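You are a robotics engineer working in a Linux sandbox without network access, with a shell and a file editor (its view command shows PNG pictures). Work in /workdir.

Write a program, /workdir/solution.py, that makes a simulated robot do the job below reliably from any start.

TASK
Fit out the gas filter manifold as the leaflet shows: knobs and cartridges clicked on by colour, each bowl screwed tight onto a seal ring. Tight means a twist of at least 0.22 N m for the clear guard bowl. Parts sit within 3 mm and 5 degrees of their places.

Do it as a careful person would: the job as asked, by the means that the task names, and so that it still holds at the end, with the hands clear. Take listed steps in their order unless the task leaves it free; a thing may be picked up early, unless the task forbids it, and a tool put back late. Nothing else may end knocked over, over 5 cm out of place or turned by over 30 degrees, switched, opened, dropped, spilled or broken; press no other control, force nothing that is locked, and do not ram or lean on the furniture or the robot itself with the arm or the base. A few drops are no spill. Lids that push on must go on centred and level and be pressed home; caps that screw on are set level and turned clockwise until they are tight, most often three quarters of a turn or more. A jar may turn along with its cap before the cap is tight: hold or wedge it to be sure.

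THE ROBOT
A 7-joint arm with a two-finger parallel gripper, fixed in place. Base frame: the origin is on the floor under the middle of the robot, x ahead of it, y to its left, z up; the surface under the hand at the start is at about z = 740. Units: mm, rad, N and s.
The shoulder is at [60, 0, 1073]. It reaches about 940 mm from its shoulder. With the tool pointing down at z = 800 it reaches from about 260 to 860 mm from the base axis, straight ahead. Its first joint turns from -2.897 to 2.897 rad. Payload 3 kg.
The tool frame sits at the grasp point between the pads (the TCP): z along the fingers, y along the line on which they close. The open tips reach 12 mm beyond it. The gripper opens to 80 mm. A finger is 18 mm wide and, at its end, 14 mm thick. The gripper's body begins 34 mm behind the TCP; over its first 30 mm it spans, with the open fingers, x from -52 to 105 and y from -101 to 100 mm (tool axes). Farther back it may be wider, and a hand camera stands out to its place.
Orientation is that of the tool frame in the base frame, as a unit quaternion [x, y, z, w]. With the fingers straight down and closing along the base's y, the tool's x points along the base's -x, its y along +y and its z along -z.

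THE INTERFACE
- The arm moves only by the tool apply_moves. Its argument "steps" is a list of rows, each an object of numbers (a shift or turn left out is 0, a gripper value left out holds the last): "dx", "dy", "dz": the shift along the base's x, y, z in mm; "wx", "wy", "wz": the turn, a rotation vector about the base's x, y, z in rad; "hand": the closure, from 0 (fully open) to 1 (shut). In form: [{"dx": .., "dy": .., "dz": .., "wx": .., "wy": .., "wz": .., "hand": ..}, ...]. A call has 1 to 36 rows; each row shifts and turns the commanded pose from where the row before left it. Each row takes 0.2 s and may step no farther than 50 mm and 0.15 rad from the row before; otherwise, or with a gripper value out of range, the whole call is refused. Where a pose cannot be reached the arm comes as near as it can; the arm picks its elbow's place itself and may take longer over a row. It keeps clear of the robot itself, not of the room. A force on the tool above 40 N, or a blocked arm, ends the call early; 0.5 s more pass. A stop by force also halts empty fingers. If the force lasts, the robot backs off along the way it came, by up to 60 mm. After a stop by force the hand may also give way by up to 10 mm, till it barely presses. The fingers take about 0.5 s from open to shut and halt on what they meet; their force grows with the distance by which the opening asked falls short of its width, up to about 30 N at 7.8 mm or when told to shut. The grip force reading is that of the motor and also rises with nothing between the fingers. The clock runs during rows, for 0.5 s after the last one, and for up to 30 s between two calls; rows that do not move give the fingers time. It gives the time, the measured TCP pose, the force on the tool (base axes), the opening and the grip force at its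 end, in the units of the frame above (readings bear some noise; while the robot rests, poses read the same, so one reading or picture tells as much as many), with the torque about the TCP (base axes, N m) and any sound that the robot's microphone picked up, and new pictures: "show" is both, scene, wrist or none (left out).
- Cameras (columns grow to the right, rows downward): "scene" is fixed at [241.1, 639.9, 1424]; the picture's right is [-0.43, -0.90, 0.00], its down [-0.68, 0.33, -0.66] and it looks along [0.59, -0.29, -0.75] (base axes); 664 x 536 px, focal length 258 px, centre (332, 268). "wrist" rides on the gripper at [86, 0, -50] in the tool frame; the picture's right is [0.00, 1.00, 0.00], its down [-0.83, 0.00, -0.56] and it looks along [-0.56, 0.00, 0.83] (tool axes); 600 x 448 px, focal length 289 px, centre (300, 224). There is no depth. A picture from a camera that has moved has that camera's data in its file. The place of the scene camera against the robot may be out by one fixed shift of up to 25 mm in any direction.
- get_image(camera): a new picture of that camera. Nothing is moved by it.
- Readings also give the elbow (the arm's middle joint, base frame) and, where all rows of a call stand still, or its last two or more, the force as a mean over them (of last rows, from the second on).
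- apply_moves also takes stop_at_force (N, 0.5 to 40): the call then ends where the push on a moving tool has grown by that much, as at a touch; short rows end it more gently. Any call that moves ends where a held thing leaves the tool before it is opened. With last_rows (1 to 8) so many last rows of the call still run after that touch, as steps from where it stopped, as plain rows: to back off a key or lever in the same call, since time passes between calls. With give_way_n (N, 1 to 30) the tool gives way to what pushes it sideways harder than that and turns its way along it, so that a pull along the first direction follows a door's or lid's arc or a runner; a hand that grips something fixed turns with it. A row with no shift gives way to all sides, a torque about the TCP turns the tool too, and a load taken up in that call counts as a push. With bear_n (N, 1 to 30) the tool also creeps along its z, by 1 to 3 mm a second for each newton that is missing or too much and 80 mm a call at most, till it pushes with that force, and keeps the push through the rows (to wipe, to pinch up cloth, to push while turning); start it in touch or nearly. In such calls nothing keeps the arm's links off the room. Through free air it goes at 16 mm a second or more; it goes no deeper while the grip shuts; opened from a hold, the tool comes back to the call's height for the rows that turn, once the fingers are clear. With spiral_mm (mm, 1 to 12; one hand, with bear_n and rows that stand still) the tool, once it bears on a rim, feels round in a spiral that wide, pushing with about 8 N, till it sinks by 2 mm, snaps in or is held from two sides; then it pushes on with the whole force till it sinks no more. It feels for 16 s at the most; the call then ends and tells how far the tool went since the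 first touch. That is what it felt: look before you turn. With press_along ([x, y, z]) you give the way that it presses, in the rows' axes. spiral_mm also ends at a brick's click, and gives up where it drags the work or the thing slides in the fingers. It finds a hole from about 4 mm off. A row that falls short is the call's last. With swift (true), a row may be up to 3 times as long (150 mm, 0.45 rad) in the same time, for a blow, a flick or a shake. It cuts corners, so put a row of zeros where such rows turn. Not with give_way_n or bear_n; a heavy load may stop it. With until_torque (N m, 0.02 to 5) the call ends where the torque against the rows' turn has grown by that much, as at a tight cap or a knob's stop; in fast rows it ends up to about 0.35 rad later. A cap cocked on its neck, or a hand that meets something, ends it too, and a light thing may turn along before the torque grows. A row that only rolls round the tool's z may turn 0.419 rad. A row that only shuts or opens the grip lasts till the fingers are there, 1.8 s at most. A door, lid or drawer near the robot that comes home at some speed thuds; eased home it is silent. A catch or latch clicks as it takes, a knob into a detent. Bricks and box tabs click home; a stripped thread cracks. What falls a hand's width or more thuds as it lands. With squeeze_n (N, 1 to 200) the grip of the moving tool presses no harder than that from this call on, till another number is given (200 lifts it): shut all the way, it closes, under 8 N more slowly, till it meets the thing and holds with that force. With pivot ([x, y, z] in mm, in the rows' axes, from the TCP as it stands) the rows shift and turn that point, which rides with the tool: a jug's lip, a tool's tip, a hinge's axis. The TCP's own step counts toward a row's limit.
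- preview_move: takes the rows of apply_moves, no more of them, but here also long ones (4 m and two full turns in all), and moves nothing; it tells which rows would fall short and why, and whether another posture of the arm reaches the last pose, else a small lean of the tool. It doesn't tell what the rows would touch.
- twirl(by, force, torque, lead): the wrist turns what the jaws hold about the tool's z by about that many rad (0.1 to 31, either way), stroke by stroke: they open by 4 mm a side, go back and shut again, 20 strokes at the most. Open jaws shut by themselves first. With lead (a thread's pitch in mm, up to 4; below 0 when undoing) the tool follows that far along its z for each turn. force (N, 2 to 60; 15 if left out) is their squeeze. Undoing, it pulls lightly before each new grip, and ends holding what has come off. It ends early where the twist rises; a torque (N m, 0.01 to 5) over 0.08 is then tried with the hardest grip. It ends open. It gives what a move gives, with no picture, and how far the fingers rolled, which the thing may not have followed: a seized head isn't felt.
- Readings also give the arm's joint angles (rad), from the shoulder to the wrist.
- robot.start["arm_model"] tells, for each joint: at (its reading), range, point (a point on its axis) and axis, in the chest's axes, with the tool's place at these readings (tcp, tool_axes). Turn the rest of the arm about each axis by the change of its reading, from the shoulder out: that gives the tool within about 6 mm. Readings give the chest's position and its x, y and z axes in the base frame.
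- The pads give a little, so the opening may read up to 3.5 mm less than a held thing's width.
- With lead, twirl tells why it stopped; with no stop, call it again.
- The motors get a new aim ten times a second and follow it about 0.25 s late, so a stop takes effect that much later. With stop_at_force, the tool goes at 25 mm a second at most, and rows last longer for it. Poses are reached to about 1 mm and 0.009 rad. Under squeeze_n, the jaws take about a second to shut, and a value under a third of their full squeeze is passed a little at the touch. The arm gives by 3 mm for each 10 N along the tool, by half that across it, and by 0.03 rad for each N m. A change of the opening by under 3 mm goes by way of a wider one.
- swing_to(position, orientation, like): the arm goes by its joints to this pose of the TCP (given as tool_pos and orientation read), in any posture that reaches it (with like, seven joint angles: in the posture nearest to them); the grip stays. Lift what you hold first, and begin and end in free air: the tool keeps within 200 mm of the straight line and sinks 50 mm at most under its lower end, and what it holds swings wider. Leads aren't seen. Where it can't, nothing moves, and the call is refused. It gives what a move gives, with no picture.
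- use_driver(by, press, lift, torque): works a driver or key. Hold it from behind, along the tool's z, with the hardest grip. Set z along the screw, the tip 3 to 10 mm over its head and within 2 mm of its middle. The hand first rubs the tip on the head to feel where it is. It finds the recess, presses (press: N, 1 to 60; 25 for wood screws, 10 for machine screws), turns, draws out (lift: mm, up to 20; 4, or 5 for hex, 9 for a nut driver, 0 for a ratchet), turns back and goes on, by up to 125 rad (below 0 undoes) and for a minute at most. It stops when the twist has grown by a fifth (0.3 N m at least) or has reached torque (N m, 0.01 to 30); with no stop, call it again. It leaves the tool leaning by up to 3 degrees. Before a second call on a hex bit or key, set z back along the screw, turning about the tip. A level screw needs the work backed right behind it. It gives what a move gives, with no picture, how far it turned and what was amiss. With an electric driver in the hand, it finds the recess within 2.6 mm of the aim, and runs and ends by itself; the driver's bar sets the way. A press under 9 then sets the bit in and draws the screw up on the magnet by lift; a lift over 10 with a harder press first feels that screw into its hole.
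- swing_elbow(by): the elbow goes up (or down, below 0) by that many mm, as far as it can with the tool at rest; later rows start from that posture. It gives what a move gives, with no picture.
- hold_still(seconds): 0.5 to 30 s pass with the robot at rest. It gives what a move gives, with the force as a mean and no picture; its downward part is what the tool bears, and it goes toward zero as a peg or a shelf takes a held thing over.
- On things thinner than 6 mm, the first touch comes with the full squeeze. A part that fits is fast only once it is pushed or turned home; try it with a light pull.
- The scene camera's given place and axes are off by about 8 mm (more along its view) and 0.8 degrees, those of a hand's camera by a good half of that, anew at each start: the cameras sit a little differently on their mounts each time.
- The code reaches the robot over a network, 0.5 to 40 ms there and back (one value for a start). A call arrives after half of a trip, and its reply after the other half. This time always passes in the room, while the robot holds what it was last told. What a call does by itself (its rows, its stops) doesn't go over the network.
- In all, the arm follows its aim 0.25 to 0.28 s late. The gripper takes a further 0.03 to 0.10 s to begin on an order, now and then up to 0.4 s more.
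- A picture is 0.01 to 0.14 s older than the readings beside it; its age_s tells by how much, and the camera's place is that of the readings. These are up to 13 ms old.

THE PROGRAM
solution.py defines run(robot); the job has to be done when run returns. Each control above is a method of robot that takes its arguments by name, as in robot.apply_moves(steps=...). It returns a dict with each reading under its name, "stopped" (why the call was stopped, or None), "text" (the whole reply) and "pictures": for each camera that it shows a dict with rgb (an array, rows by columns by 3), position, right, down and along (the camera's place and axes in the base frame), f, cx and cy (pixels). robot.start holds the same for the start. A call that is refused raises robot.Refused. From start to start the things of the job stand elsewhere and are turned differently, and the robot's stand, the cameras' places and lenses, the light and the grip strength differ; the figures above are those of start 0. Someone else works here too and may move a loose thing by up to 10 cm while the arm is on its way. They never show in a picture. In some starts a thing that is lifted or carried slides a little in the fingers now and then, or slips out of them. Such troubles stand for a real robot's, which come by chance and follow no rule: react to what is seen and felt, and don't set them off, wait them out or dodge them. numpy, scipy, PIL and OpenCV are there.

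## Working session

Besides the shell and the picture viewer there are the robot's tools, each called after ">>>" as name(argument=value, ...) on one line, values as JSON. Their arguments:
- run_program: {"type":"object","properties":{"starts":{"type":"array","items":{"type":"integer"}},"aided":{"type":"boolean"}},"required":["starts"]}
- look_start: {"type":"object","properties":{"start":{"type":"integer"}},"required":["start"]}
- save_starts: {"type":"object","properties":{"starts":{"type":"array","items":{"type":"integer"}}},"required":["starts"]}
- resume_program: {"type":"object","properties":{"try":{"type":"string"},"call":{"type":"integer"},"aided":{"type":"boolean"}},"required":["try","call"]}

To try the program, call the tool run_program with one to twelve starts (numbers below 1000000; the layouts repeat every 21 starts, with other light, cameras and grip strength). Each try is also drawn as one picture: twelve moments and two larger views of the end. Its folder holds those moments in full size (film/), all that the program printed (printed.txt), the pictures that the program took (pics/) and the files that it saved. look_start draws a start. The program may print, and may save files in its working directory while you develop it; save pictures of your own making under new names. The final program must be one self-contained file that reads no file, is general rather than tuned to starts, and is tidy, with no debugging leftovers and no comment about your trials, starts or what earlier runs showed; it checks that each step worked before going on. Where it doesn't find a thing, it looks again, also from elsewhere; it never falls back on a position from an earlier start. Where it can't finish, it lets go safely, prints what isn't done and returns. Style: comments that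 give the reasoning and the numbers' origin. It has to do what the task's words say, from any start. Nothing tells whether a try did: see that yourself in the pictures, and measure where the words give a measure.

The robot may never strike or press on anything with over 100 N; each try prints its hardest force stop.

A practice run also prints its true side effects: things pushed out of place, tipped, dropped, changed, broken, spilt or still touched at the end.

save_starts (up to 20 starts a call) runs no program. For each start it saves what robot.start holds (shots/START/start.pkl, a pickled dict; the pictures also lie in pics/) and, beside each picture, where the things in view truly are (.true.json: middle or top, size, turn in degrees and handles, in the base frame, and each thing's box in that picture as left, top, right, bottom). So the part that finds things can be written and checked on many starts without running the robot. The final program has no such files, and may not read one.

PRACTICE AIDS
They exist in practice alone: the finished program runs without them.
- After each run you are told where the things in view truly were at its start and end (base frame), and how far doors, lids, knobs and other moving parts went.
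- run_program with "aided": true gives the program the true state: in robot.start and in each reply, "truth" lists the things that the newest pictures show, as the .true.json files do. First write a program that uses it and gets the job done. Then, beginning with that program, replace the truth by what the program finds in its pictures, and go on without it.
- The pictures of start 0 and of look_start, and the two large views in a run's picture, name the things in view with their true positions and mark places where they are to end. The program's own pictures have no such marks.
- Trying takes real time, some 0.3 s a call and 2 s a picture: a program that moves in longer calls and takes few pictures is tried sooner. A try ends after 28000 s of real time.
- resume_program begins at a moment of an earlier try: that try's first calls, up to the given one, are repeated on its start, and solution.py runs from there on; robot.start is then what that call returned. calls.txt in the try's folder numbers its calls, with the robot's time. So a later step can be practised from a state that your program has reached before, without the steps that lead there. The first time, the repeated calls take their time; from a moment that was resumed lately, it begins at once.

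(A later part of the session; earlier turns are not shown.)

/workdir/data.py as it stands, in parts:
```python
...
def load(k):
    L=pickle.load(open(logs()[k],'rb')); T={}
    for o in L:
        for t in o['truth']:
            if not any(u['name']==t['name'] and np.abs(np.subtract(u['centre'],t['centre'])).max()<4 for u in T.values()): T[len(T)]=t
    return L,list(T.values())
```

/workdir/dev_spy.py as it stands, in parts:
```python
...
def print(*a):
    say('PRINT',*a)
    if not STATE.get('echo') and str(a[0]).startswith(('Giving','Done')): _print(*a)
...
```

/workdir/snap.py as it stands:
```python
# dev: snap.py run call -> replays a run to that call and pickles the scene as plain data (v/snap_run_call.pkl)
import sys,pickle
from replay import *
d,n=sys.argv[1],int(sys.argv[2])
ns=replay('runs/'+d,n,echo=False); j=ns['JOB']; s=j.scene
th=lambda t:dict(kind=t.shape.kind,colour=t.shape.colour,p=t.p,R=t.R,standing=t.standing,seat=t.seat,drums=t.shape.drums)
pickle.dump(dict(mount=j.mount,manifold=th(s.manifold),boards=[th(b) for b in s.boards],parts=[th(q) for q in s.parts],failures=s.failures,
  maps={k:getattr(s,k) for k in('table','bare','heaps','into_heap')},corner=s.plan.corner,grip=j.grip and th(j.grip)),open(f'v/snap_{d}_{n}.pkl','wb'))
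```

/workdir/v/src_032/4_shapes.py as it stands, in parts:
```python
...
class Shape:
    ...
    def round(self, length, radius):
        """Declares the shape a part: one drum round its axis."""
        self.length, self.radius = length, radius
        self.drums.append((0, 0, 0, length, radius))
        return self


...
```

>>> run_program(starts=[200,201,202,203,204,205,206,207,208,209,210,211], aided=true)

```text
start 200: the program ran to its end; ended at 1428 s after 730 calls; force stops 0; side effects: none; picture: runs/032_start200/film.png
truly, at the start (base frame, mm): black seal ring middle [527.0, 462.0, 760.0], turned -91.0 degrees; black seal ring middle [526.0, 388.0, 760.0], turned -91.0 degrees; blue valve knob middle [467.0, -140.0, 752.0], turned -95.0 degrees; blue oil cartridge middle [580.0, -161.0, 797.0], turned 25.0 degrees; clear guard bowl middle [604.0, 641.0, 762.0], turned -178.0 degrees; orange valve knob middle [553.0, -84.0, 758.0], turned -122.0 degrees; orange water cartridge middle [585.0, -281.0, 787.0], turned -87.0 degrees; clear guard bowl middle [621.0, 437.0, 809.0], turned -7.0 degrees; green valve knob middle [483.0, -284.0, 748.0], turned -162.0 degrees; green oxygen cartridge middle [683.0, -84.0, 787.0], turned 143.0 degrees; clear guard bowl middle [711.0, 404.0, 799.0], turned -60.0 degrees; cartridge board middle [570.0, -150.0, 749.0], turned -90.0 degrees; filter manifold middle [610.0, 160.0, 764.0], turned -90.0 degrees
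truly, at the end (base frame, mm): blue valve knob middle [574.0, 248.0, 781.0], turned 73.0 degrees; blue oil cartridge middle [636.0, 248.0, 826.0], turned 70.0 degrees; clear guard bowl middle [635.0, 248.0, 829.0], turned -158.0 degrees; orange valve knob middle [574.0, 160.0, 781.0], turned 178.0 degrees; orange water cartridge middle [635.0, 160.0, 825.0], turned -42.0 degrees; clear guard bowl middle [634.0, 72.0, 829.0], turned -52.0 degrees; green valve knob middle [573.0, 72.0, 781.0], turned 169.0 degrees; green oxygen cartridge middle [634.0, 72.0, 826.0], turned 157.0 degrees; clear guard bowl middle [635.0, 160.0, 829.0], turned -72.0 degrees; filter manifold middle [610.0, 160.0, 764.0], turned -91.0 degrees; gas filter leaflet middle [867.0, -65.0, 873.0], turned -103.0 degrees; cartridge board middle [570.0, -150.0, 749.0], turned -90.0 degrees; bowl board middle [565.0, 462.0, 751.0], turned -91.0 degrees
truly, parts that move: white sample mailer front wall turns from 90 (shut) to 0 (open) degrees: 0 at the start, 0 to 0 on the way, 0 at the end
Done: all knobs, rings, cartridges and bowls are fitted.

start 201: the program ran to its end; ended at 1294 s after 669 calls; force stops 0; side effects: none; picture: runs/032_start201/film.png
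truly, at the start (base frame, mm): blue valve knob middle [498.0, 302.0, 758.0], turned -97.0 degrees; blue oil cartridge middle [560.0, 339.0, 797.0], turned 22.0 degrees; clear guard bowl middle [95.0, 827.0, 809.0], turned 88.0 degrees; orange valve knob middle [433.0, 316.0, 758.0], turned -37.0 degrees; orange water cartridge middle [683.0, 246.0, 787.0], turned 129.0 degrees; clear guard bowl middle [188.0, 839.0, 762.0], turned -43.0 degrees; green valve knob middle [593.0, 234.0, 758.0], turned 35.0 degrees; green oxygen cartridge middle [461.0, 365.0, 797.0], turned -51.0 degrees; clear guard bowl middle [224.0, 740.0, 799.0], turned 120.0 degrees; filter manifold middle [318.0, 544.0, 764.0], turned -45.0 degrees; cartridge board middle [515.0, 302.0, 749.0], turned -37.0 degrees; gas filter leaflet middle [667.0, 612.0, 873.0], turned -55.0 degrees
truly, at the end (base frame, mm): blue valve knob middle [232.0, 582.0, 781.0], turned -158.0 degrees; blue oil cartridge middle [276.0, 625.0, 826.0], turned 66.0 degrees; clear guard bowl middle [337.0, 562.0, 829.0], turned 72.0 degrees; orange valve knob middle [293.0, 519.0, 781.0], turned 96.0 degrees; orange water cartridge middle [337.0, 562.0, 826.0], turned 156.0 degrees; clear guard bowl middle [275.0, 625.0, 829.0], turned 133.0 degrees; green valve knob middle [354.0, 456.0, 781.0], turned 124.0 degrees; green oxygen cartridge middle [398.0, 498.0, 825.0], turned -37.0 degrees; clear guard bowl middle [398.0, 498.0, 829.0], turned 108.0 degrees; filter manifold middle [319.0, 544.0, 764.0], turned -46.0 degrees; gas filter leaflet middle [667.0, 612.0, 873.0], turned -55.0 degrees; cartridge board middle [515.0, 302.0, 749.0], turned -37.0 degrees; bowl board middle [70.0, 735.0, 751.0], turned -45.0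 degrees
truly, parts that move: white sample mailer right front ear turns from 90 (shut) to 0 (open) degrees: -0 at the start, -0 to -0 on the way, -0 at the end; white sample mailer front wall turns from 90 (shut) to 0 (open) degrees: 0 at the start, 0 to 0 on the way, 0 at the end; white sample mailer left front ear turns from 90 (shut) to 0 (open) degrees: -0 at the start, -0 to -0 on the way, -0 at the end
Done: all knobs, rings, cartridges and bowls are fitted.

start 202: the program ran to its end; ended at 1449 s after 764 calls; force stops 1, the hardest at 40 N; side effects: none; picture: runs/032_start202/film.png
truly, at the start (base frame, mm): black seal ring middle [473.0, 512.0, 760.0], turned -98.0 degrees; blue valve knob middle [483.0, -23.0, 758.0], turned 110.0 degrees; blue oil cartridge middle [586.0, -24.0, 797.0], turned 134.0 degrees; clear guard bowl middle [533.0, 718.0, 799.0], turned -167.0 degrees; orange valve knob middle [391.0, 36.0, 748.0], turned 98.0 degrees; orange water cartridge middle [608.0, -216.0, 753.0], turned -176.0 degrees; clear guard bowl middle [626.0, 558.0, 799.0], turned 107.0 degrees; green valve knob middle [530.0, -169.0, 753.0], turned 173.0 degrees; green oxygen cartridge middle [534.0, 55.0, 797.0], turned 76.0 degrees; clear guard bowl middle [541.0, 513.0, 809.0], turned 12.0 degrees; cartridge board middle [522.0, -48.0, 749.0], turned -87.0 degrees; filter manifold middle [560.0, 260.0, 764.0], turned -90.0 degrees
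truly, at the end (base frame, mm): blue valve knob middle [526.0, 348.0, 781.0], turned 125.0 degrees; blue oil cartridge middle [587.0, 348.0, 826.0], turned 163.0 degrees; clear guard bowl middle [587.0, 347.0, 829.0], turned 46.0 degrees; orange valve knob middle [525.0, 260.0, 781.0], turned 98.0 degrees; orange water cartridge middle [586.0, 259.0, 826.0], turned 25.0 degrees; clear guard bowl middle [586.0, 260.0, 829.0], turned 20.0 degrees; green valve knob middle [524.0, 172.0, 781.0], turned -35.0 degrees; green oxygen cartridge middle [585.0, 172.0, 826.0], turned 91.0 degrees; clear guard bowl middle [585.0, 172.0, 829.0], turned -47.0 degrees; filter manifold middle [561.0, 260.0, 764.0], turned -91.0 degrees; cartridge board middle [522.0, -48.0, 749.0], turned -87.0 degrees; gas filter leaflet middle [941.0, 39.0, 873.0], turned -80.0 degrees; bowl board middle [520.0, 580.0, 751.0], turned -98.0 degrees
Done: all knobs, rings, cartridges and bowls are fitted.

start 203: the program ran to its end; ended at 758 s after 543 calls; force stops 0; side effects: none; picture: runs/032_start203/film.png
truly, at the start (base frame, mm): black seal ring middle [68.0, 666.0, 760.0], turned -44.0 degrees; black seal ring middle [121.0, 614.0, 760.0], turned -44.0 degrees; black seal ring middle [174.0, 562.0, 760.0], turned -44.0 degrees; blue valve knob middle [567.0, 195.0, 758.0], turned 107.0 degrees; blue oil cartridge middle [648.0, 311.0, 787.0], turned -13.0 degrees; clear guard bowl middle [158.0, 820.0, 799.0], turned 9.0 degrees; orange valve knob middle [478.0, 171.0, 748.0], turned -26.0 degrees; orange water cartridge middle [700.0, 174.0, 797.0], turned -60.0 degrees; clear guard bowl middle [230.0, 720.0, 799.0], turned -67.0 degrees; green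 valve knob middle [569.0, 107.0, 758.0], turned -155.0 degrees; green oxygen cartridge middle [535.0, 279.0, 797.0], turned -86.0 degrees; clear guard bowl middle [228.0, 609.0, 809.0], turned -172.0 degrees; cartridge board middle [584.0, 204.0, 749.0], turned -47.0 degrees
truly, at the end (base frame, mm): black seal ring middle [68.0, 666.0, 760.0], turned -44.0 degrees; black seal ring middle [121.0, 614.0, 760.0], turned -44.0 degrees; black seal ring middle [174.0, 562.0, 760.0], turned -44.0 degrees; blue valve knob middle [491.0, 344.0, 748.0], turned -72.0 degrees; blue oil cartridge middle [617.0, 423.0, 787.0], turned -9.0 degrees; clear guard bowl middle [158.0, 820.0, 799.0], turned 9.0 degrees; orange valve knob middle [363.0, 448.0, 781.0], turned -11.0 degrees; orange water cartridge middle [700.0, 174.0, 797.0], turned -60.0 degrees; clear guard bowl middle [230.0, 720.0, 799.0], turned -67.0 degrees; green valve knob middle [660.0, 88.0, 748.0], turned -151.0 degrees; green oxygen cartridge middle [222.0, 427.0, 787.0], turned -44.0 degrees; clear guard bowl middle [228.0, 609.0, 809.0], turned -172.0 degrees; gas filter leaflet middle [801.0, 598.0, 873.0], turned -38.0 degrees; cartridge board middle [584.0, 204.0, 749.0], turned -47.0 degrees; filter manifold middle [389.0, 474.0, 764.0], turned -45.0 degrees
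Giving up: the tries at the knobs are used up.

start 204: the program ran to its end; ended at 1585 s after 887 calls; force stops 0; side effects: none; picture: runs/032_start204/film.png
truly, at the start (base frame, mm): black seal ring middle [75.0, 715.0, 760.0], turned -44.0 degrees; black seal ring middle [128.0, 663.0, 760.0], turned -44.0 degrees; black seal ring middle [180.0, 611.0, 760.0], turned -44.0 degrees; blue valve knob middle [548.0, 194.0, 754.0], turned -27.0 degrees; blue oil cartridge middle [660.0, 273.0, 797.0], turned -128.0 degrees; clear guard bowl middle [153.0, 857.0, 799.0], turned 162.0 degrees; orange valve knob middle [493.0, 221.0, 752.0], turned -37.0 degrees; orange water cartridge middle [760.0, 183.0, 787.0], turned 64.0 degrees; clear guard bowl middle [265.0, 806.0, 761.0], turned 129.0 degrees; green valve knob middle [663.0, 161.0, 758.0], turned 59.0 degrees; green oxygen cartridge middle [543.0, 335.0, 797.0], turned 46.0 degrees; clear guard bowl middle [254.0, 642.0, 809.0], turned 121.0 degrees; filter manifold middle [424.0, 509.0, 764.0], turned -45.0 degrees; cartridge board middle [615.0, 262.0, 749.0], turned -45.0 degrees
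truly, at the end (base frame, mm): blue valve knob middle [337.0, 546.0, 781.0], turned 21.0 degrees; blue oil cartridge middle [381.0, 589.0, 826.0], turned -99.0 degrees; clear guard bowl middle [442.0, 526.0, 829.0], turned -124.0 degrees; orange valve knob middle [399.0, 483.0, 781.0], turned 137.0 degrees; orange water cartridge middle [442.0, 526.0, 826.0], turned 170.0 degrees; clear guard bowl middle [380.0, 589.0, 829.0], turned -23.0 degrees; green valve knob middle [460.0, 421.0, 781.0], turned 104.0 degrees; green oxygen cartridge middle [504.0, 464.0, 826.0], turned 59.0 degrees; clear guard bowl middle [504.0, 464.0, 829.0], turned 79.0 degrees; filter manifold middle [424.0, 509.0, 764.0], turned -45.0 degrees; cartridge board middle [615.0, 262.0, 749.0], turned -45.0 degrees; gas filter leaflet middle [789.0, 541.0, 873.0], turned -37.0 degrees; bowl board middle [154.0, 690.0, 751.0], turned -44.0 degrees
Done: all knobs, rings, cartridges and bowls are fitted.

start 205: the program ran to its end; ended at 1046 s after 524 calls; force stops 0; side effects: none; picture: runs/032_start205/film.png
truly, at the start (base frame, mm): black seal ring middle [508.0, 598.0, 760.0], turned -84.0 degrees; black seal ring middle [515.0, 524.0, 760.0], turned -84.0 degrees; black seal ring middle [523.0, 451.0, 760.0], turned -84.0 degrees; blue valve knob middle [549.0, -56.0, 758.0], turned 78.0 degrees; blue oil cartridge middle [708.0, -90.0, 787.0], turned 52.0 degrees; clear guard bowl middle [716.0, 557.0, 799.0], turned -157.0 degrees; orange valve knob middle [483.0, -2.0, 758.0], turned 131.0 degrees; orange water cartridge middle [688.0, -214.0, 787.0], turned -36.0 degrees; clear guard bowl middle [686.0, 490.0, 799.0], turned -172.0 degrees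; green valve knob middle [520.0, -199.0, 758.0], turned 65.0 degrees; green oxygen cartridge middle [701.0, 5.0, 787.0], turned -103.0 degrees; clear guard bowl middle [607.0, 460.0, 809.0], turned -84.0 degrees; filter manifold middle [610.0, 210.0, 764.0], turned -90.0 degrees; bowl board middle [553.0, 528.0, 751.0], turned -84.0 degrees
truly, at the end (base frame, mm): blue valve knob middle [574.0, 299.0, 781.0], turned 107.0 degrees; blue oil cartridge middle [636.0, 299.0, 826.0], turned 96.0 degrees; clear guard bowl middle [635.0, 299.0, 829.0], turned -115.0 degrees; orange valve knob middle [574.0, 211.0, 781.0], turned 160.0 degrees; orange water cartridge middle [635.0, 211.0, 826.0], turned -7.0 degrees; clear guard bowl middle [635.0, 211.0, 829.0], turned 169.0 degrees; green valve knob middle [573.0, 123.0, 781.0], turned 79.0 degrees; green oxygen cartridge middle [635.0, 123.0, 826.0], turned -88.0 degrees; clear guard bowl middle [634.0, 123.0, 829.0], turned -142.0 degrees; filter manifold middle [610.0, 211.0, 764.0], turned -90.0 degrees; cartridge board middle [544.0, -103.0, 749.0], turned -84.0 degrees; bowl board middle [553.0, 528.0, 751.0], turned -84.0 degrees; gas filter leaflet middle [991.0, -12.0, 873.0], turned -86.0 degrees
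Done: all knobs, rings, cartridges and bowls are fitted.

start 206: the program ran to its end; ended at 984 s after 706 calls; force stops 0; side effects: none; picture: runs/032_start206/film.png
truly, at the start (base frame, mm): black seal ring middle [113.0, 640.0, 760.0], turned -43.0 degrees; black seal ring middle [167.0, 590.0, 760.0], turned -43.0 degrees; blue valve knob middle [489.0, 157.0, 748.0], turned -34.0 degrees; blue oil cartridge middle [675.0, 258.0, 797.0], turned 169.0 degrees; clear guard bowl middle [66.0, 784.0, 799.0], turned -77.0 degrees; orange valve knob middle [448.0, 211.0, 748.0], turned 127.0 degrees; orange water cartridge middle [685.0, 186.0, 797.0], turned -154.0 degrees; clear guard bowl middle [214.0, 826.0, 761.0], turned 140.0 degrees; green valve knob middle [661.0, 81.0, 748.0], turned -70.0 degrees; green oxygen cartridge middle [578.0, 286.0, 797.0], turned 143.0 degrees; clear guard bowl middle [259.0, 744.0, 799.0], turned 56.0 degrees; filter manifold middle [389.0, 474.0, 764.0], turned -45.0 degrees; bowl board middle [139.0, 668.0, 751.0], turned -43.0 degrees
truly, at the end (base frame, mm): black seal ring middle [308.0, 542.0, 768.0], turned -22.0 degrees; black seal ring middle [353.0, 524.0, 775.0], turned -43.0 degrees; blue valve knob middle [301.0, 510.0, 781.0], turned 11.0 degrees; blue oil cartridge middle [675.0, 258.0, 797.0], turned 169.0 degrees; clear guard bowl middle [66.0, 784.0, 799.0], turned -77.0 degrees; orange valve knob middle [363.0, 448.0, 781.0], turned 123.0 degrees; orange water cartridge middle [685.0, 186.0, 797.0], turned -154.0 degrees; clear guard bowl middle [214.0, 826.0, 761.0], turned 140.0 degrees; green valve knob middle [425.0, 386.0, 781.0], turned 20.0 degrees; green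 oxygen cartridge middle [578.0, 286.0, 797.0], turned 143.0 degrees; clear guard bowl middle [259.0, 744.0, 799.0], turned 56.0 degrees; filter manifold middle [389.0, 473.0, 764.0], turned -45.0 degrees; bowl board middle [139.0, 668.0, 751.0], turned -43.0 degrees; cartridge board middle [590.0, 229.0, 749.0], turned -44.0 degrees; gas filter leaflet middle [770.0, 541.0, 873.0], turned -44.0 degrees
truly, parts that move: white sample mailer front wall turns from 90 (shut) to 0 (open) degrees: 0 at the start, 0 to 0 on the way, 0 at the end
Giving up: the tries at the rings are used up.

start 207: the program ran to its end; ended at 956 s after 697 calls; force stops 0; side effects: none; picture: runs/032_start207/film.png
truly, at the start (base frame, mm): black seal ring middle [482.0, 644.0, 760.0], turned -90.0 degrees; black seal ring middle [482.0, 570.0, 760.0], turned -90.0 degrees; black seal ring middle [482.0, 496.0, 760.0], turned -90.0 degrees; blue valve knob middle [453.0, -41.0, 758.0], turned -80.0 degrees; blue oil cartridge middle [536.0, -27.0, 797.0], turned -80.0 degrees; clear guard bowl middle [651.0, 692.0, 799.0], turned -128.0 degrees; orange valve knob middle [439.0, 2.0, 758.0], turned 155.0 degrees; orange water cartridge middle [659.0, -72.0, 787.0], turned 144.0 degrees; clear guard bowl middle [632.0, 617.0, 799.0], turned 58.0 degrees; green valve knob middle [544.0, -190.0, 748.0], turned 106.0 degrees; green oxygen cartridge middle [659.0, -14.0, 787.0], turned -5.0 degrees; clear guard bowl middle [658.0, 489.0, 799.0], turned 94.0 degrees; filter manifold middle [560.0, 260.0, 764.0], turned -90.0 degrees; bowl board middle [520.0, 570.0, 751.0], turned -90.0 degrees
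truly, at the end (base frame, mm): black seal ring middle [584.0, 260.0, 768.0], turned -120.0 degrees; black seal ring middle [584.0, 172.0, 768.0], turned -120.0 degrees; black seal ring middle [496.0, 241.0, 760.0], turned 7.0 degrees; blue valve knob middle [523.0, 348.0, 781.0], turned 69.0 degrees; blue oil cartridge middle [536.0, -27.0, 797.0], turned -80.0 degrees; clear guard bowl middle [651.0, 692.0, 799.0], turned -128.0 degrees; orange valve knob middle [523.0, 260.0, 781.0], turned -131.0 degrees; orange water cartridge middle [659.0, -72.0, 787.0], turned 144.0 degrees; clear guard bowl middle [632.0, 617.0, 799.0], turned 58.0 degrees; green valve knob middle [523.0, 172.0, 781.0], turned 120.0 degrees; green oxygen cartridge middle [659.0, -14.0, 787.0], turned -5.0 degrees; clear guard bowl middle [658.0, 489.0, 799.0], turned 94.0 degrees; filter manifold middle [559.0, 260.0, 764.0], turned -90.0 degrees; cartridge board middle [491.0, -35.0, 749.0], turned -80.0 degrees; bowl board middle [520.0, 570.0, 751.0], turned -90.0 degrees; gas filter leaflet middle [891.0, 24.0, 873.0], turned -84.0 degrees
Giving up: the tries at the rings are used up.

start 208: the program ran to its end; ended at 1689 s after 915 calls; force stops 0; side effects: none; picture: runs/032_start208/film.png
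truly, at the start (base frame, mm): blue valve knob middle [482.0, 312.0, 758.0], turned 10.0 degrees; blue oil cartridge middle [597.0, 361.0, 753.0], turned 133.0 degrees; clear guard bowl middle [146.0, 844.0, 799.0], turned -172.0 degrees; orange valve knob middle [394.0, 294.0, 758.0], turned -15.0 degrees; orange water cartridge middle [667.0, 231.0, 787.0], turned 46.0 degrees; clear guard bowl middle [90.0, 745.0, 809.0], turned 139.0 degrees; green valve knob middle [480.0, 193.0, 758.0], turned 115.0 degrees; green oxygen cartridge middle [554.0, 433.0, 787.0], turned -123.0 degrees; clear guard bowl middle [250.0, 778.0, 761.0], turned -47.0 degrees; cartridge board middle [491.0, 270.0, 749.0], turned -50.0 degrees
truly, at the end (base frame, mm): blue valve knob middle [230.0, 581.0, 781.0], turned 55.0 degrees; blue oil cartridge middle [274.0, 624.0, 825.0], turned -71.0 degrees; clear guard bowl middle [336.0, 561.0, 829.0], turned 173.0 degrees; orange valve knob middle [292.0, 518.0, 781.0], turned -1.0 degrees; orange water cartridge middle [336.0, 561.0, 825.0], turned 91.0 degrees; clear guard bowl middle [398.0, 499.0, 829.0], turned 79.0 degrees; green valve knob middle [355.0, 456.0, 781.0], turned -173.0 degrees; green oxygen cartridge middle [398.0, 499.0, 826.0], turned 16.0 degrees; clear guard bowl middle [274.0, 624.0, 829.0], turned 136.0 degrees; filter manifold middle [318.0, 544.0, 764.0], turned -45.0 degrees; cartridge board middle [491.0, 270.0, 749.0], turned -50.0 degrees; gas filter leaflet middle [715.0, 670.0, 873.0], turned -42.0 degrees; bowl board middle [67.0, 734.0, 751.0], turned -44.0 degrees
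truly, parts that move: white sample mailer right front ear turns from 90 (shut) to 0 (open) degrees: -0 at the start, -0 to -0 on the way, -0 at the end; white sample mailer front wall turns from 90 (shut) to 0 (open) degrees: 0 at the start, 0 to 0 on the way, 0 at the end; white sample mailer left front ear turns from 90 (shut) to 0 (open) degrees: -0 at the start, -0 to -0 on the way, -0 at the end
Done: all knobs, rings, cartridges and bowls are fitted.

start 209: the program ran to its end; ended at 1373 s after 996 calls; force stops 0; side effects: none; picture: runs/032_start209/film.png
truly, at the start (base frame, mm): black seal ring middle [518.0, 533.0, 760.0], turned -79.0 degrees; black seal ring middle [532.0, 460.0, 760.0], turned -79.0 degrees; blue valve knob middle [593.0, -77.0, 758.0], turned 66.0 degrees; blue oil cartridge middle [686.0, -71.0, 787.0], turned 149.0 degrees; clear guard bowl middle [708.0, 615.0, 799.0], turned -44.0 degrees; orange valve knob middle [552.0, -30.0, 758.0], turned 56.0 degrees; orange water cartridge middle [692.0, -140.0, 787.0], turned -166.0 degrees; clear guard bowl middle [588.0, 527.0, 809.0], turned 162.0 degrees; green valve knob middle [583.0, -242.0, 748.0], turned 109.0 degrees; green oxygen cartridge middle [669.0, -4.0, 787.0], turned -6.0 degrees; clear guard bowl middle [712.0, 398.0, 799.0], turned -178.0 degrees; filter manifold middle [610.0, 210.0, 764.0], turned -90.0 degrees; cartridge board middle [566.0, -96.0, 749.0], turned -92.0 degrees
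truly, at the end (base frame, mm): black seal ring middle [635.0, 210.0, 768.0], turned 176.0 degrees; black seal ring middle [635.0, 122.0, 768.0], turned 56.0 degrees; black seal ring middle [634.0, 299.0, 768.0], turned -162.0 degrees; blue valve knob middle [573.0, 298.0, 781.0], turned 96.0 degrees; blue oil cartridge middle [703.0, -16.0, 753.0], turned 162.0 degrees; clear guard bowl middle [708.0, 615.0, 799.0], turned -44.0 degrees; orange valve knob middle [574.0, 210.0, 781.0], turned 94.0 degrees; orange water cartridge middle [635.0, 210.0, 826.0], turned -136.0 degrees; clear guard bowl middle [457.0, 228.0, 799.0], turned 147.0 degrees; green valve knob middle [574.0, 122.0, 781.0], turned -161.0 degrees; green oxygen cartridge middle [635.0, 122.0, 826.0], turned 24.0 degrees; clear guard bowl middle [712.0, 398.0, 799.0], turned -178.0 degrees; gas filter leaflet middle [867.0, -2.0, 873.0], turned -101.0 degrees; cartridge board middle [566.0, -96.0, 749.0], turned -92.0 degrees; filter manifold middle [610.0, 210.0, 764.0], turned -90.0 degrees
Giving up: the tries at the cartridges are used up.

start 210: the program ran to its end; ended at 1475 s after 821 calls; force stops 0; side effects: none; picture: runs/032_start210/film.png
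truly, at the start (base frame, mm): black seal ring middle [533.0, 642.0, 760.0], turned -89.0 degrees; black seal ring middle [535.0, 568.0, 760.0], turned -89.0 degrees; black seal ring middle [537.0, 494.0, 760.0], turned -89.0 degrees; blue valve knob middle [567.0, -37.0, 758.0], turned -105.0 degrees; blue oil cartridge middle [702.0, -105.0, 787.0], turned -155.0 degrees; clear guard bowl middle [607.0, 707.0, 799.0], turned 143.0 degrees; orange valve knob middle [532.0, 24.0, 758.0], turned -90.0 degrees; orange water cartridge middle [647.0, -175.0, 787.0], turned -163.0 degrees; clear guard bowl middle [650.0, 626.0, 809.0], turned -49.0 degrees; green valve knob middle [552.0, -199.0, 748.0], turned -78.0 degrees; green oxygen cartridge middle [720.0, 1.0, 753.0], turned 84.0 degrees; clear guard bowl middle [599.0, 388.0, 786.0], turned 174.0 degrees; filter manifold middle [610.0, 260.0, 764.0], turned -90.0 degrees
truly, at the end (base frame, mm): blue valve knob middle [575.0, 347.0, 781.0], turned -75.0 degrees; blue oil cartridge middle [636.0, 347.0, 826.0], turned 169.0 degrees; clear guard bowl middle [635.0, 259.0, 829.0], turned -137.0 degrees; orange valve knob middle [574.0, 259.0, 781.0], turned -57.0 degrees; orange water cartridge middle [636.0, 259.0, 826.0], turned -118.0 degrees; clear guard bowl middle [634.0, 171.0, 829.0], turned -34.0 degrees; green valve knob middle [573.0, 171.0, 781.0], turned -138.0 degrees; green oxygen cartridge middle [634.0, 171.0, 826.0], turned 128.0 degrees; clear guard bowl middle [636.0, 347.0, 829.0], turned -64.0 degrees; filter manifold middle [610.0, 259.0, 764.0], turned -90.0 degrees; gas filter leaflet middle [885.0, 63.0, 873.0], turned -100.0 degrees; cartridge board middle [565.0, -51.0, 749.0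], turned -89.0 degrees; bowl board middle [573.0, 569.0, 751.0], turned -89.0 degrees
Done: all knobs, rings, cartridges and bowls are fitted.

start 211: the program ran to its end; ended at 1332 s after 712 calls; force stops 0; side effects: none; picture: runs/032_start211/film.png
truly, at the start (base frame, mm): black seal ring middle [465.0, 518.0, 760.0], turned -93.0 degrees; black seal ring middle [461.0, 445.0, 760.0], turned -93.0 degrees; blue valve knob middle [482.0, -100.0, 758.0], turned -90.0 degrees; blue oil cartridge middle [528.0, -75.0, 797.0], turned 35.0 degrees; clear guard bowl middle [545.0, 571.0, 809.0], turned 23.0 degrees; orange valve knob middle [478.0, 4.0, 758.0], turned 25.0 degrees; orange water cartridge middle [528.0, -246.0, 787.0], turned 114.0 degrees; clear guard bowl middle [635.0, 466.0, 799.0], turned 5.0 degrees; green valve knob middle [440.0, -156.0, 758.0], turned -173.0 degrees; green oxygen cartridge middle [665.0, -58.0, 787.0], turned -44.0 degrees; clear guard bowl middle [545.0, 440.0, 809.0], turned -93.0 degrees; filter manifold middle [560.0, 210.0, 764.0], turned -90.0 degrees; cartridge board middle [520.0, -100.0, 749.0], turned -90.0 degrees
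truly, at the end (base frame, mm): blue valve knob middle [523.0, 298.0, 781.0], turned -45.0 degrees; blue oil cartridge middle [584.0, 298.0, 826.0], turned 80.0 degrees; clear guard bowl middle [584.0, 298.0, 829.0], turned 16.0 degrees; orange valve knob middle [522.0, 210.0, 781.0], turned 70.0 degrees; orange water cartridge middle [583.0, 210.0, 826.0], turned 154.0 degrees; clear guard bowl middle [583.0, 210.0, 829.0], turned 0.0 degrees; green valve knob middle [522.0, 122.0, 781.0], turned -160.0 degrees; green oxygen cartridge middle [583.0, 122.0, 826.0], turned -44.0 degrees; clear guard bowl middle [583.0, 122.0, 829.0], turned -149.0 degrees; filter manifold middle [558.0, 210.0, 764.0], turned -90.0 degrees; cartridge board middle [520.0, -100.0, 749.0], turned -90.0 degrees; gas filter leaflet middle [910.0, 15.0, 873.0], turned -79.0 degrees; bowl board middle [503.0, 516.0, 751.0], turned -93.0 degrees
Done: all knobs, rings, cartridges and bowls are fitted.
```

```bash
cd /workdir; cat > nt.sh <<'E'
#!/bin/bash
# nt.sh run from to : condensed notes between calls
grep -v "  like \|  flip\|manifold moved\|INSPECT.*True\|slide 0.00\|heard snap\|insert miss\|  above\|\] swing\|changed by as much" runs/$1/notes.txt | sed 's/^\[ */[/' | awk -v a=$2 -v b=$3 '{n=substr($1,2)+0; if(n>=a&&n<=b) print}' | sed -E 's/\.0([],])/\1/g; s/ +/ /g' | cut -c1-170
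E
chmod +x nt.sh; echo == 203; ./nt.sh 032_start203 0 330; echo == 202; grep -n -B12 -A6 "40 N\|above 40\|stopped in row.*force on the tool [^c]" runs/032_start202/notes.txt | cut -c1-200 | head -50
```

```text
== 203
[17 18] calibration shares [99, 99, 97, 95, 97]
[42 43] SURVEY 12 mount [0.2, 3.9, -2.1] [-2.1, -2, -7.4] []
[42 43] PICK orange knob [-151, -277, 8] slant 0 [0, 0, 21] R452 out0.0 sd0.0 roll0.4
[51 71] gripped w 23.50 grip [-0.5, -0, 20.5]
[51 71] GOAL seat [-36, 0, 40] 0
[64 89] FEEL
[65 92] stop apply_moves stopped in row 1: it sank and bears again, or is held from two sides; [0, 0, -0.1] z 792.40
[67 94] SEATED orange knob
[67 94] PICK green knob [-132, -386, 18] slant 0 [0, 0, 15] R520 out0.0 sd0.0 roll0.1
[80 115] gripped w 23.60 grip [0.2, -0, 14.6]
[80 115] GOAL seat [-36, -88, 40] 0
[82 116] INJECTED DROP row 17 of 47
[84 121] PRINT Trying again: the arm was stopped on its way (injected).
[85 122] HUNT [-67, -431, 85] ['green knob']
[98 136] found green knob [-82, -465, 8] True err [0.7, -0.8, 0.5] tilt 0.00 / 0 missing 0
[98 136] PRINT Trying again: the green knob is not in the fingers.
[113 154] PICK blue knob [-72, -323, 18] slant -15 [-3.1, 0, 18.1] R545 out-0.2 sd0.2 roll-0.9
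[125 176] gripped w 23.40 grip [-3.2, -0, 19.1]
[125 176] GOAL seat [-36, 88, 40] 0
[127 177] INJECTED DROP row 32 of 39
[128 182] heard thud
[128 182] stop apply_moves stopped in row 21: the held thing left the tool; the commanded pose is [-1, 0.4, -0.5] z 844.10
[129 183] PRINT Trying again: the arm was stopped on its way (injected).
[130 184] HUNT [-84, -173, 94] ['blue knob']
[143 196] found blue knob [-95, -167, 9] False err [1.2, -0.3, 0.8] tilt 177.30 / 180 missing 0
[143 196] PRINT Trying again: the blue knob is not in the fingers.
[158 214] PICK blue knob [-95, -167, 9] slant 165 [1.3, 0, 1.7] R477 out-0.0 sd-0.2 roll1.4
[164 236] HUNT [-95, -167, 9] ['blue knob']
[177 252] found blue knob [-20, -164, 9] False err [0.9, -0.2, 0.9] tilt 174.60 / 180 missing 0
[177 252] PRINT Trying again: the blue knob was not where it had been.
[189 267] PICK green cartridge [-35, -241, 57] slant 0 [0, 0, 85] R551 out0.0 sd0.0 roll-0.0
[198 284] gripped w 24.90 grip [0.1, 0, 83.9]
[198 284] GOAL stand [-151, 86, 47] 0
[202 292] held green cartridge w 24.90 slide -13.00 err [0.6, 0.2, -1.6] tilt 0.00 / 0
[207 300] PICK blue cartridge [68, -298, 47] slant 0 [0, 0, 85] R665 out0.0 sd0.0 roll0.0
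[217 317] gripped w 25.30 grip [-0.3, 0, 85.3]
[217 317] GOAL stand [125, -199, 47] 0
[226 330] PICK blue cartridge [124, -199, 47] slant 0 [0, 0, 85] R699 out0.0 sd0.0 roll-0.1
[236 345] gripped w 25.20 grip [-0.3, -0, 85.4]
[236 345] GOAL stand [125, -199, 47] 0
[245 357] PICK blue cartridge [125, -198, 47] slant 0 [0, 0, 85] R699 out0.0 sd0.0 roll-0.1
[256 372] gripped w 25.40 grip [0.2, 0, 85.6]
[256 372] GOAL stand [125, -199, 47] 0
[265 384] PICK blue cartridge [125, -199, 47] slant 0 [0, 0, 85] R699 out0.0 sd0.0 roll-0.1
[275 398] gripped w 25.30 grip [-0, 0, 85.5]
[275 398] GOAL stand [125, -199, 47] 0
[284 409] PICK blue cartridge [124, -199, 47] slant 0 [0, 0, 85] R699 out0.0 sd0.0 roll-0.1
[295 425] gripped w 25.30 grip [-0.1, 0, 85.2]
[295 425] GOAL stand [125, -199, 47] 0
[304 436] PICK blue cartridge [125, -199, 47] slant 0 [0, 0, 85] R699 out0.0 sd0.0 roll-0.1
[317 453] gripped w 25.10 grip [0.4, 0, 85.2]
[317 453] GOAL stand [125, -199, 47] 0
[326 465] PICK blue cartridge [125, -199, 47] slant 0 [0, 0, 85] R700 out0.0 sd0.0 roll-0.1
== 202
8-[  45     46]   like blue knob 0.99 err [0.0, -0.5, 0.5] tilt 0.00 / 0
9-[  45     46]   like ring 0.81 err [-0.7, -0.5, 0.0] tilt 0.00 / 0
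10-[  45     46]   like ring 0.84 err [-0.3, 0.0, 0.0] tilt 0.00 / 0
11-[  45     46]   like ring 0.78 err [-0.4, -0.6, 0.0] tilt 0.00 / 0
12-[  45     46]   like bowl 0.84 err [0.2, 1.3, 0.5] tilt 0.00 / 0
13-[  45     46]   like bowl 0.77 err [1.0, 0.7, 0.5] tilt 0.00 / 0
14-[  45     46]   like bowl 0.65 err [1.0, 0.4, 0.5] tilt 0.00 / 0
15-[  45     46] SURVEY 12 mount [5.2, 2.6, 0.8] [-2.6, 3.8, -4.5] ['orange cartridge:92', 'green knob:30']
16-[  45     46] PICK orange knob [-170.0, -224.0, 9.0] slant -15 [-3.1, 0.0, 18.1] R335 out-0.3 sd0.0 roll-0.1
17-[  49     62]   like orange knob 1.00 err [0.0, 0.2, 0.5] tilt 0.00 / 0
18-[  49     62]   flip knob 1 home 1.00 short 0.79 err [0.0, 0.2, 0.5] tilt 0.00 / 0
19-[  51     68]   like orange knob 1.00 err [0.1, 0.1, 0.5] tilt 0.00 / 0
20:[  53     71] stop apply_moves stopped in row 1: the force on the tool passed its limit at 40 N (the  [0.4, 0.4, -0.6] z 758.10
21-[  54     74]  gripped w 24.00 grip [-3.3, 0.0, 17.6]
22-[  54     74] GOAL seat [-36.0, 0.0, 41.0] 0
23-[  58     81]   held orange knob w 24.00 slide 0.00 err [-0.4, -0.2, 0.6] tilt 0.30 / 0
24-[  58     81]   manifold moved [0.1, -0.3, 0.0] share [90.0, 90.0] err [0.2, 0.1, 0.0]
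25-[  60     83]   held orange knob w 24.00 slide 0.00 err [0.6, -0.3, -0.1] tilt 0.30 / 0
26-[  60     83]   manifold moved [0.1, 0.0, 0.0] share [80.0, 80.0] err [0.3, 0.1, 0.0]
```

```bash
cd /workdir && python3 - <<'E'
import pickle
L=pickle.load(open('runs/032_start202/log.pkl','rb'))
for n in range(49,57):
    name,k,r=L[n]
    if 'tool_pos' in r: print(n,name,len(k['steps']),{a:round(b,2) for a,b in k['steps'][0].items()},r['t'],r['tool_pos'],r['orientation'],r['contact_force'],r.get('mean force'),r['ft_torque'],r['gripper_width'],r['stopped'])
print([t for t in L[51][2]['truth'] if 'orange valve' in t['name']])
E
echo == 206; ./nt.sh 032_start206 130 420 | awk '!/INSPECT/' | head -70; echo == 207; ./nt.sh 032_start207 150 330 | head -40
```

```text
49 apply_moves 1 {'dx': 0.0, 'dy': 0.0, 'dz': 0.0, 'wx': 0.0, 'wy': 0.0, 'wz': 0.0} 61.5 [391.1, 36.9, 915.1] [0.002, 0.992, -0.001, -0.129] [-0.5, -0.2, 0.3] [0.35, -0.19, 0.02] [-0.02, 0.0, 0.0] 37.8 None
50 apply_moves 23 {'dx': 0.0, 'dy': 0.0, 'dz': -4.86, 'wx': 0.0, 'wy': 0.0, 'wz': 0.0} 66.7 [392.4, 36.5, 802.4] [0.002, 0.992, -0.001, -0.13] [-0.1, 0.6, -0.4] None [-0.02, -0.02, 0.01] 37.8 None
51 apply_moves 1 {'dx': 0.0, 'dy': 0.0, 'dz': 0.0, 'wx': 0.0, 'wy': 0.0, 'wz': 0.0} 67.5 [392.3, 36.6, 802.5] [0.002, 0.992, -0.001, -0.13] [0.5, -0.4, -0.2] [0.35, 0.03, 0.14] [0.05, 0.01, 0.0] 37.8 None
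52 apply_moves 12 {'dx': 0.0, 'dy': 0.0, 'dz': -3.69, 'wx': 0.0, 'wy': 0.0, 'wz': 0.0} 70.4 [392.5, 36.4, 757.9] [0.002, 0.992, -0.001, -0.13] [-0.4, 0.1, 0.1] None [0.0, 0.02, 0.01] 37.8 None
53 apply_moves 1 {'hand': 1.0} 71.4 [392.3, 36.4, 758.1] [0.002, 0.992, -0.001, -0.13] [0.4, 0.4, -0.6] [-0.39, -0.13, 0.66] [0.03, 0.03, -0.01] 23.8 stopped in row 1: the force on the tool passed its limit at 40 N (the readings are from after the stop); the commanded pose is now the measured one
54 apply_moves 8 {'dx': 0.0, 'dy': 0.0, 'dz': 3.0, 'wx': 0.0, 'wy': 0.0, 'wz': 0.0} 73.6 [391.8, 36.4, 773.5] [0.002, 0.992, -0.001, -0.13] [-0.2, 0.2, -0.9] [-0.01, -0.02, -0.07] [-0.03, -0.01, 0.01] 24.0 None
56 apply_moves 1 {'dx': 0.0, 'dy': 0.0, 'dz': 8.83, 'wx': 0.0, 'wy': 0.0, 'wz': 0.0} 74.7 [391.8, 36.3, 781.8] [0.002, 0.992, -0.001, -0.13] [-0.6, 0.0, -0.5] None [-0.02, 0.03, 0.04] 24.0 None
[{'name': 'orange valve knob', 'centre': [391.0, 36.0, 748.0], 'size': [25.0, 25.0, 17.0], 'yaw': 98.0, 'tilt': 0, 'foot_top_z': [740.0, 757.0]}]
== 206
[132 203] SEATED green knob
[148 220] PICK ring [-73, 239, 20] slant 0 [0, 0, 10.3] R598 out0.0 sd0.0 roll0.2
[159 238] gripped w 41.10 grip [-0.2, 0, 11.2]
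[159 238] GOAL seat [25, -88, 28] 0
[177 270] SEATED ring
[177 270] PICK ring [-75, 313, 20] slant 0 [0, 0, 10.3] R642 out0.0 sd0.0 roll0.1
[191 291] gripped w 40.80 grip [0.4, 0, 10.7]
[191 291] GOAL seat [25, -0, 28] 0
[193 292] INJECTED DROP row 20 of 26
[195 298] PRINT Trying again: the arm was stopped on its way (injected).
[196 299] HUNT [6, 79, 76] ['ring']
[209 314] found ring [-6, 113, 28] True err [-0.4, -0.8, 0] tilt 0.00 / 0 missing 0
[209 314] PRINT Trying again: the ring is not in the fingers.
[221 330] PICK ring [-7, 112, 28] slant 0 [0, 0, 13.7] R599 out0.0 sd0.0 roll-0.4
[232 348] gripped w 41.30 grip [-0.5, 0, 13.7]
[232 348] GOAL seat [25, 0, 28] 0
[234 350] INJECTED DROP row 7 of 9
[236 353] PRINT Trying again: the arm was stopped on its way (injected).
[237 354] HUNT [21, 25, 77] ['ring']
[250 369] found ring [11, 62, 34] False err [-0.7, 0.2, -0.9] tilt 18.10 / 18 missing 0
[250 369] PRINT Trying again: the ring is not in the fingers.
[262 385] PICK ring [-77, 387, 20] slant 15 [0.5, 0, 13.6] R688 out0.2 sd0.2 roll0.8
[273 406] gripped w 42.20 grip [0.9, 0, 14.3]
[273 406] GOAL seat [25, -0, 28] 0
[275 407] INJECTED DROP row 27 of 32
[277 414] PRINT Trying again: the arm was stopped on its way (injected).
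[278 415] HUNT [8, 64, 78] ['ring']
[294 436] found ring [-8, 105, 28] True err [-0.3, -0.5, 0] tilt 0.00 / 0 missing 0
[294 436] PRINT Trying again: the ring is not in the fingers.
[306 452] HUNT [-8, 105, 28] ['ring']
[318 468] found ring [-7, 105, 28] True err [0.1, -0.3, 0] tilt 0.00 / 0 missing 0
[318 468] PRINT Trying again: no ring can be gripped.
[330 484] HUNT [-7, 105, 28] ['ring']
[342 500] found ring [-8, 105, 28] True err [-0.1, -0.3, 0] tilt 0.00 / 0 missing 0
[342 500] PRINT Trying again: no ring can be gripped.
[354 516] HUNT [-8, 106, 28] ['ring']
[366 532] found ring [-7, 106, 28] True err [0, -0.2, 0] tilt 0.00 / 0 missing 0
[366 532] PRINT Trying again: no ring can be gripped.
[378 548] HUNT [-7, 105, 28] ['ring']
[390 564] found ring [-8, 105, 28] True err [0, -0.3, 0] tilt 0.00 / 0 missing 0
[390 564] PRINT Trying again: no ring can be gripped.
[402 581] HUNT [-7, 105, 28] ['ring']
[414 596] found ring [-8, 105, 28] True err [-0.1, -0.4, 0] tilt 0.00 / 0 missing 0
[414 596] PRINT Trying again: no ring can be gripped.
== 207
[152 225] gripped w 41.30 grip [0.4, -0, 10.3]
[152 225] GOAL seat [25, -88, 28] 0
[154 226] INJECTED DROP row 22 of 30
[156 232] PRINT Trying again: the arm was stopped on its way (injected).
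[157 233] HUNT [-28, 11, 77] ['ring']
[170 247] found ring [-52, 44, 28] True err [-0.1, -0.3, 0] tilt 0.00 / 0 missing 0
[170 247] PRINT Trying again: the ring is not in the fingers.
[182 263] PICK ring [-52, 44, 28] slant 0 [0, 0, 13.7] R542 out0.0 sd0.0 roll1.0
[191 277] gripped w 40.60 grip [0.1, 0, 14.5]
[191 277] GOAL seat [25, -88, 28] 0
[193 279] INJECTED DROP row 19 of 19
[194 282] stop apply_moves stopped in row 13: the held thing left the tool; the commanded pose is [0.4, -0.7, 0.1] z 828.80
[195 282] PRINT Trying again: the arm was stopped on its way (injected).
[196 284] HUNT [15, -67, 76] ['ring']
[209 299] found ring [16, -66, 35] False err [0.4, -0.7, -0.4] tilt 22.10 / 20 missing 0
[209 299] PRINT Trying again: the ring is not in the fingers.
[221 315] PICK ring [16, -66, 35] slant 15 [0.5, 0, 13.6] R549 out0.1 sd-0.1 roll1.1
[232 331] gripped w 41.50 grip [1, 0, 13.3]
[232 331] GOAL stand [-152, 98, 2] 0
[244 349] PICK ring [-151, 97, 2] slant 0 [0, 0, 13.7] R500 out0.0 sd0.0 roll-0.0
[256 371] gripped w 41.40 grip [-0.6, 0, 14]
[256 371] GOAL seat [25, -88, 28] 0
[258 372] INJECTED DROP row 17 of 22
[260 377] PRINT Trying again: the arm was stopped on its way (injected).
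[261 378] HUNT [-27, -44, 74] ['ring']
[274 393] found ring [-63, -19, 20] False err [0.5, 0.4, -0.2] tilt 63.40 / 62 missing 0
[274 393] PRINT Trying again: the ring is not in the fingers.
[289 411] PICK ring [-81, 310, 20] slant 0 [0, 0, 10.3] R709 out0.0 sd0.0 roll0.1
[298 428] gripped w 41.80 grip [-0.1, -0, 10.7]
[298 428] GOAL seat [25, -88, 28] 0
[313 455] SEATED ring
[313 455] PICK ring [-81, 382, 20] slant 0 [0, 0, 10.3] R770 out0.0 sd0.0 roll0.1
[325 475] gripped w 42.00 grip [-0.2, -0, 10.9]
[325 475] GOAL seat [25, 0, 28] 0
```

```bash
cd /workdir && echo == 209; ./nt.sh 032_start209 330 620 | head -60; for d in runs/032_*; do echo $d $(grep -c INJECTED $d/notes.txt) $(grep PRINT $d/notes.txt | grep -v "injected\|not in the fing\|Not done" | sed 's/.*PRINT //; s/Trying again: //' | cut -c1-50 | sort | uniq -c | tr '\n' ';'); done
```

```text
== 209
[331 516] SEATED ring
[344 529] PICK green cartridge [60, -215, 47] slant 0 [0, 0, 85] R609 out0.0 sd0.0 roll-0.3
[358 550] gripped w 25.00 grip [0.4, 0, 84.4]
[358 550] GOAL seat [25, -88, 85] 0
[369 570] SEATED green cartridge
[369 570] PICK blue cartridge [77, -282, 47] slant 0 [0, 0, 85] R630 out0.0 sd0.0 roll-0.4
[382 588] gripped w 25.40 grip [-0.5, -0, 85.3]
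[382 588] GOAL seat [25, 88, 85] 0
[384 589] INJECTED DROP row 4 of 30
[386 591] PRINT Trying again: the arm was stopped on its way (injected).
[387 592] HUNT [81, -225, 71] ['blue cartridge']
[401 606] found blue cartridge [94, -227, 13] False err [0.5, -1, -0.2] tilt 90.40 / 90 missing 0
[401 606] PRINT Trying again: the blue cartridge is not in the fingers.
[413 621] PICK orange cartridge [83, -350, 47] slant 0 [0, 0, 85] R647 out0.0 sd0.0 roll-0.0
[423 637] gripped w 25.20 grip [-0.5, -0, 84.2]
[423 637] GOAL seat [25, 0, 85] 0
[440 669] SEATED orange cartridge
[440 669] HUNT [95, -227, 13] ['blue cartridge']
[454 685] found blue cartridge [95, -227, 13] False err [0.4, -1.1, -0.3] tilt 90.40 / 90 missing 0
[454 685] PRINT Trying again: no cartridge can be gripped.
[466 700] HUNT [94, -227, 13] ['blue cartridge']
[479 717] found blue cartridge [94, -227, 13] False err [0.4, -1.2, -0.1] tilt 90.70 / 90 missing 0
[479 717] PRINT Trying again: no cartridge can be gripped.
[491 732] HUNT [94, -227, 13] ['blue cartridge']
[504 749] found blue cartridge [94, -227, 13] False err [0.3, -1, -0.4] tilt 90.70 / 90 missing 0
[504 749] PRINT Trying again: no cartridge can be gripped.
[516 764] HUNT [94, -227, 13] ['blue cartridge']
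[529 781] found blue cartridge [94, -227, 13] False err [0.4, -1.1, -0.2] tilt 90.20 / 90 missing 0
[529 781] PRINT Trying again: no cartridge can be gripped.
[541 796] HUNT [94, -227, 13] ['blue cartridge']
[554 813] found blue cartridge [94, -227, 13] False err [0.4, -1, -0.2] tilt 90.30 / 90 missing 0
[554 813] PRINT Trying again: no cartridge can be gripped.
[566 828] HUNT [94, -227, 13] ['blue cartridge']
[579 845] found blue cartridge [94, -227, 13] False err [0.3, -1.1, -0.3] tilt 90.60 / 90 missing 0
[579 845] PRINT Trying again: no cartridge can be gripped.
[591 860] HUNT [94, -227, 13] ['blue cartridge']
[604 877] found blue cartridge [94, -227, 12] False err [0.5, -1.1, -0.6] tilt 90.40 / 90 missing 0
[604 877] PRINT Trying again: no cartridge can be gripped.
[616 892] HUNT [94, -227, 12] ['blue cartridge']
runs/032_start200 2 1 Done: all knobs, rings, cartridges and bowls are f; 1 the arm was stopped on its way (stopped in row 8: ;
runs/032_start201 3 1 Done: all knobs, rings, cartridges and bowls are f;
runs/032_start202 3 1 Done: all knobs, rings, cartridges and bowls are f; 1 no ring can be gripped.;
runs/032_start203 2 1 Giving up: the tries at the knobs are used up.; 1 the blue knob was not where it had been.;
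runs/032_start204 3 1 Done: all knobs, rings, cartridges and bowls are f; 1 the arm was stopped on its way (stopped in row 20:;
runs/032_start205 2 1 Done: all knobs, rings, cartridges and bowls are f;
runs/032_start206 3 1 Giving up: the tries at the rings are used up.; 17 no ring can be gripped.;
runs/032_start207 3 1 Giving up: the tries at the rings are used up.; 15 no ring can be gripped.;
runs/032_start208 3 1 Done: all knobs, rings, cartridges and bowls are f; 1 the arm was stopped on its way (stopped in row 19:; 1 the green knob was not where it had been.;
runs/032_start209 2 1 Giving up: the tries at the cartridges are used up; 20 no cartridge can be gripped.; 1 the orange knob was not where it had been.;
runs/032_start210 3 1 Done: all knobs, rings, cartridges and bowls are f; 1 the arm was stopped on its way (stopped in row 4: ; 1 the orange knob was not where it had been.;
runs/032_start211 3 1 Done: all knobs, rings, cartridges and bowls are f; 1 no ring can be gripped.; 1 the ring was not where it had been.;
```

```bash
cd /workdir && (python3 snap.py 032_start203 226 & python3 snap.py 032_start206 318; wait; python3 snap.py 032_start207 380 & python3 snap.py 032_start209 454; wait) ; ls v/snap_032*; python3 - <<'E'
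import cv2,numpy as np
ims=[cv2.imread(f'runs/032_start{s}/film.png')[600:,690:1230] for s in (203,206,207,209)]
cv2.imwrite('/tmp/l.png',cv2.resize(np.concatenate([np.concatenate(ims[i:i+2],1) for i in (0,2)]),None,fx=1.2,fy=1.2))
E
```

```text
v/snap_032_start203_226.pkl
v/snap_032_start206_318.pkl
v/snap_032_start207_380.pkl
v/snap_032_start209_454.pkl
```

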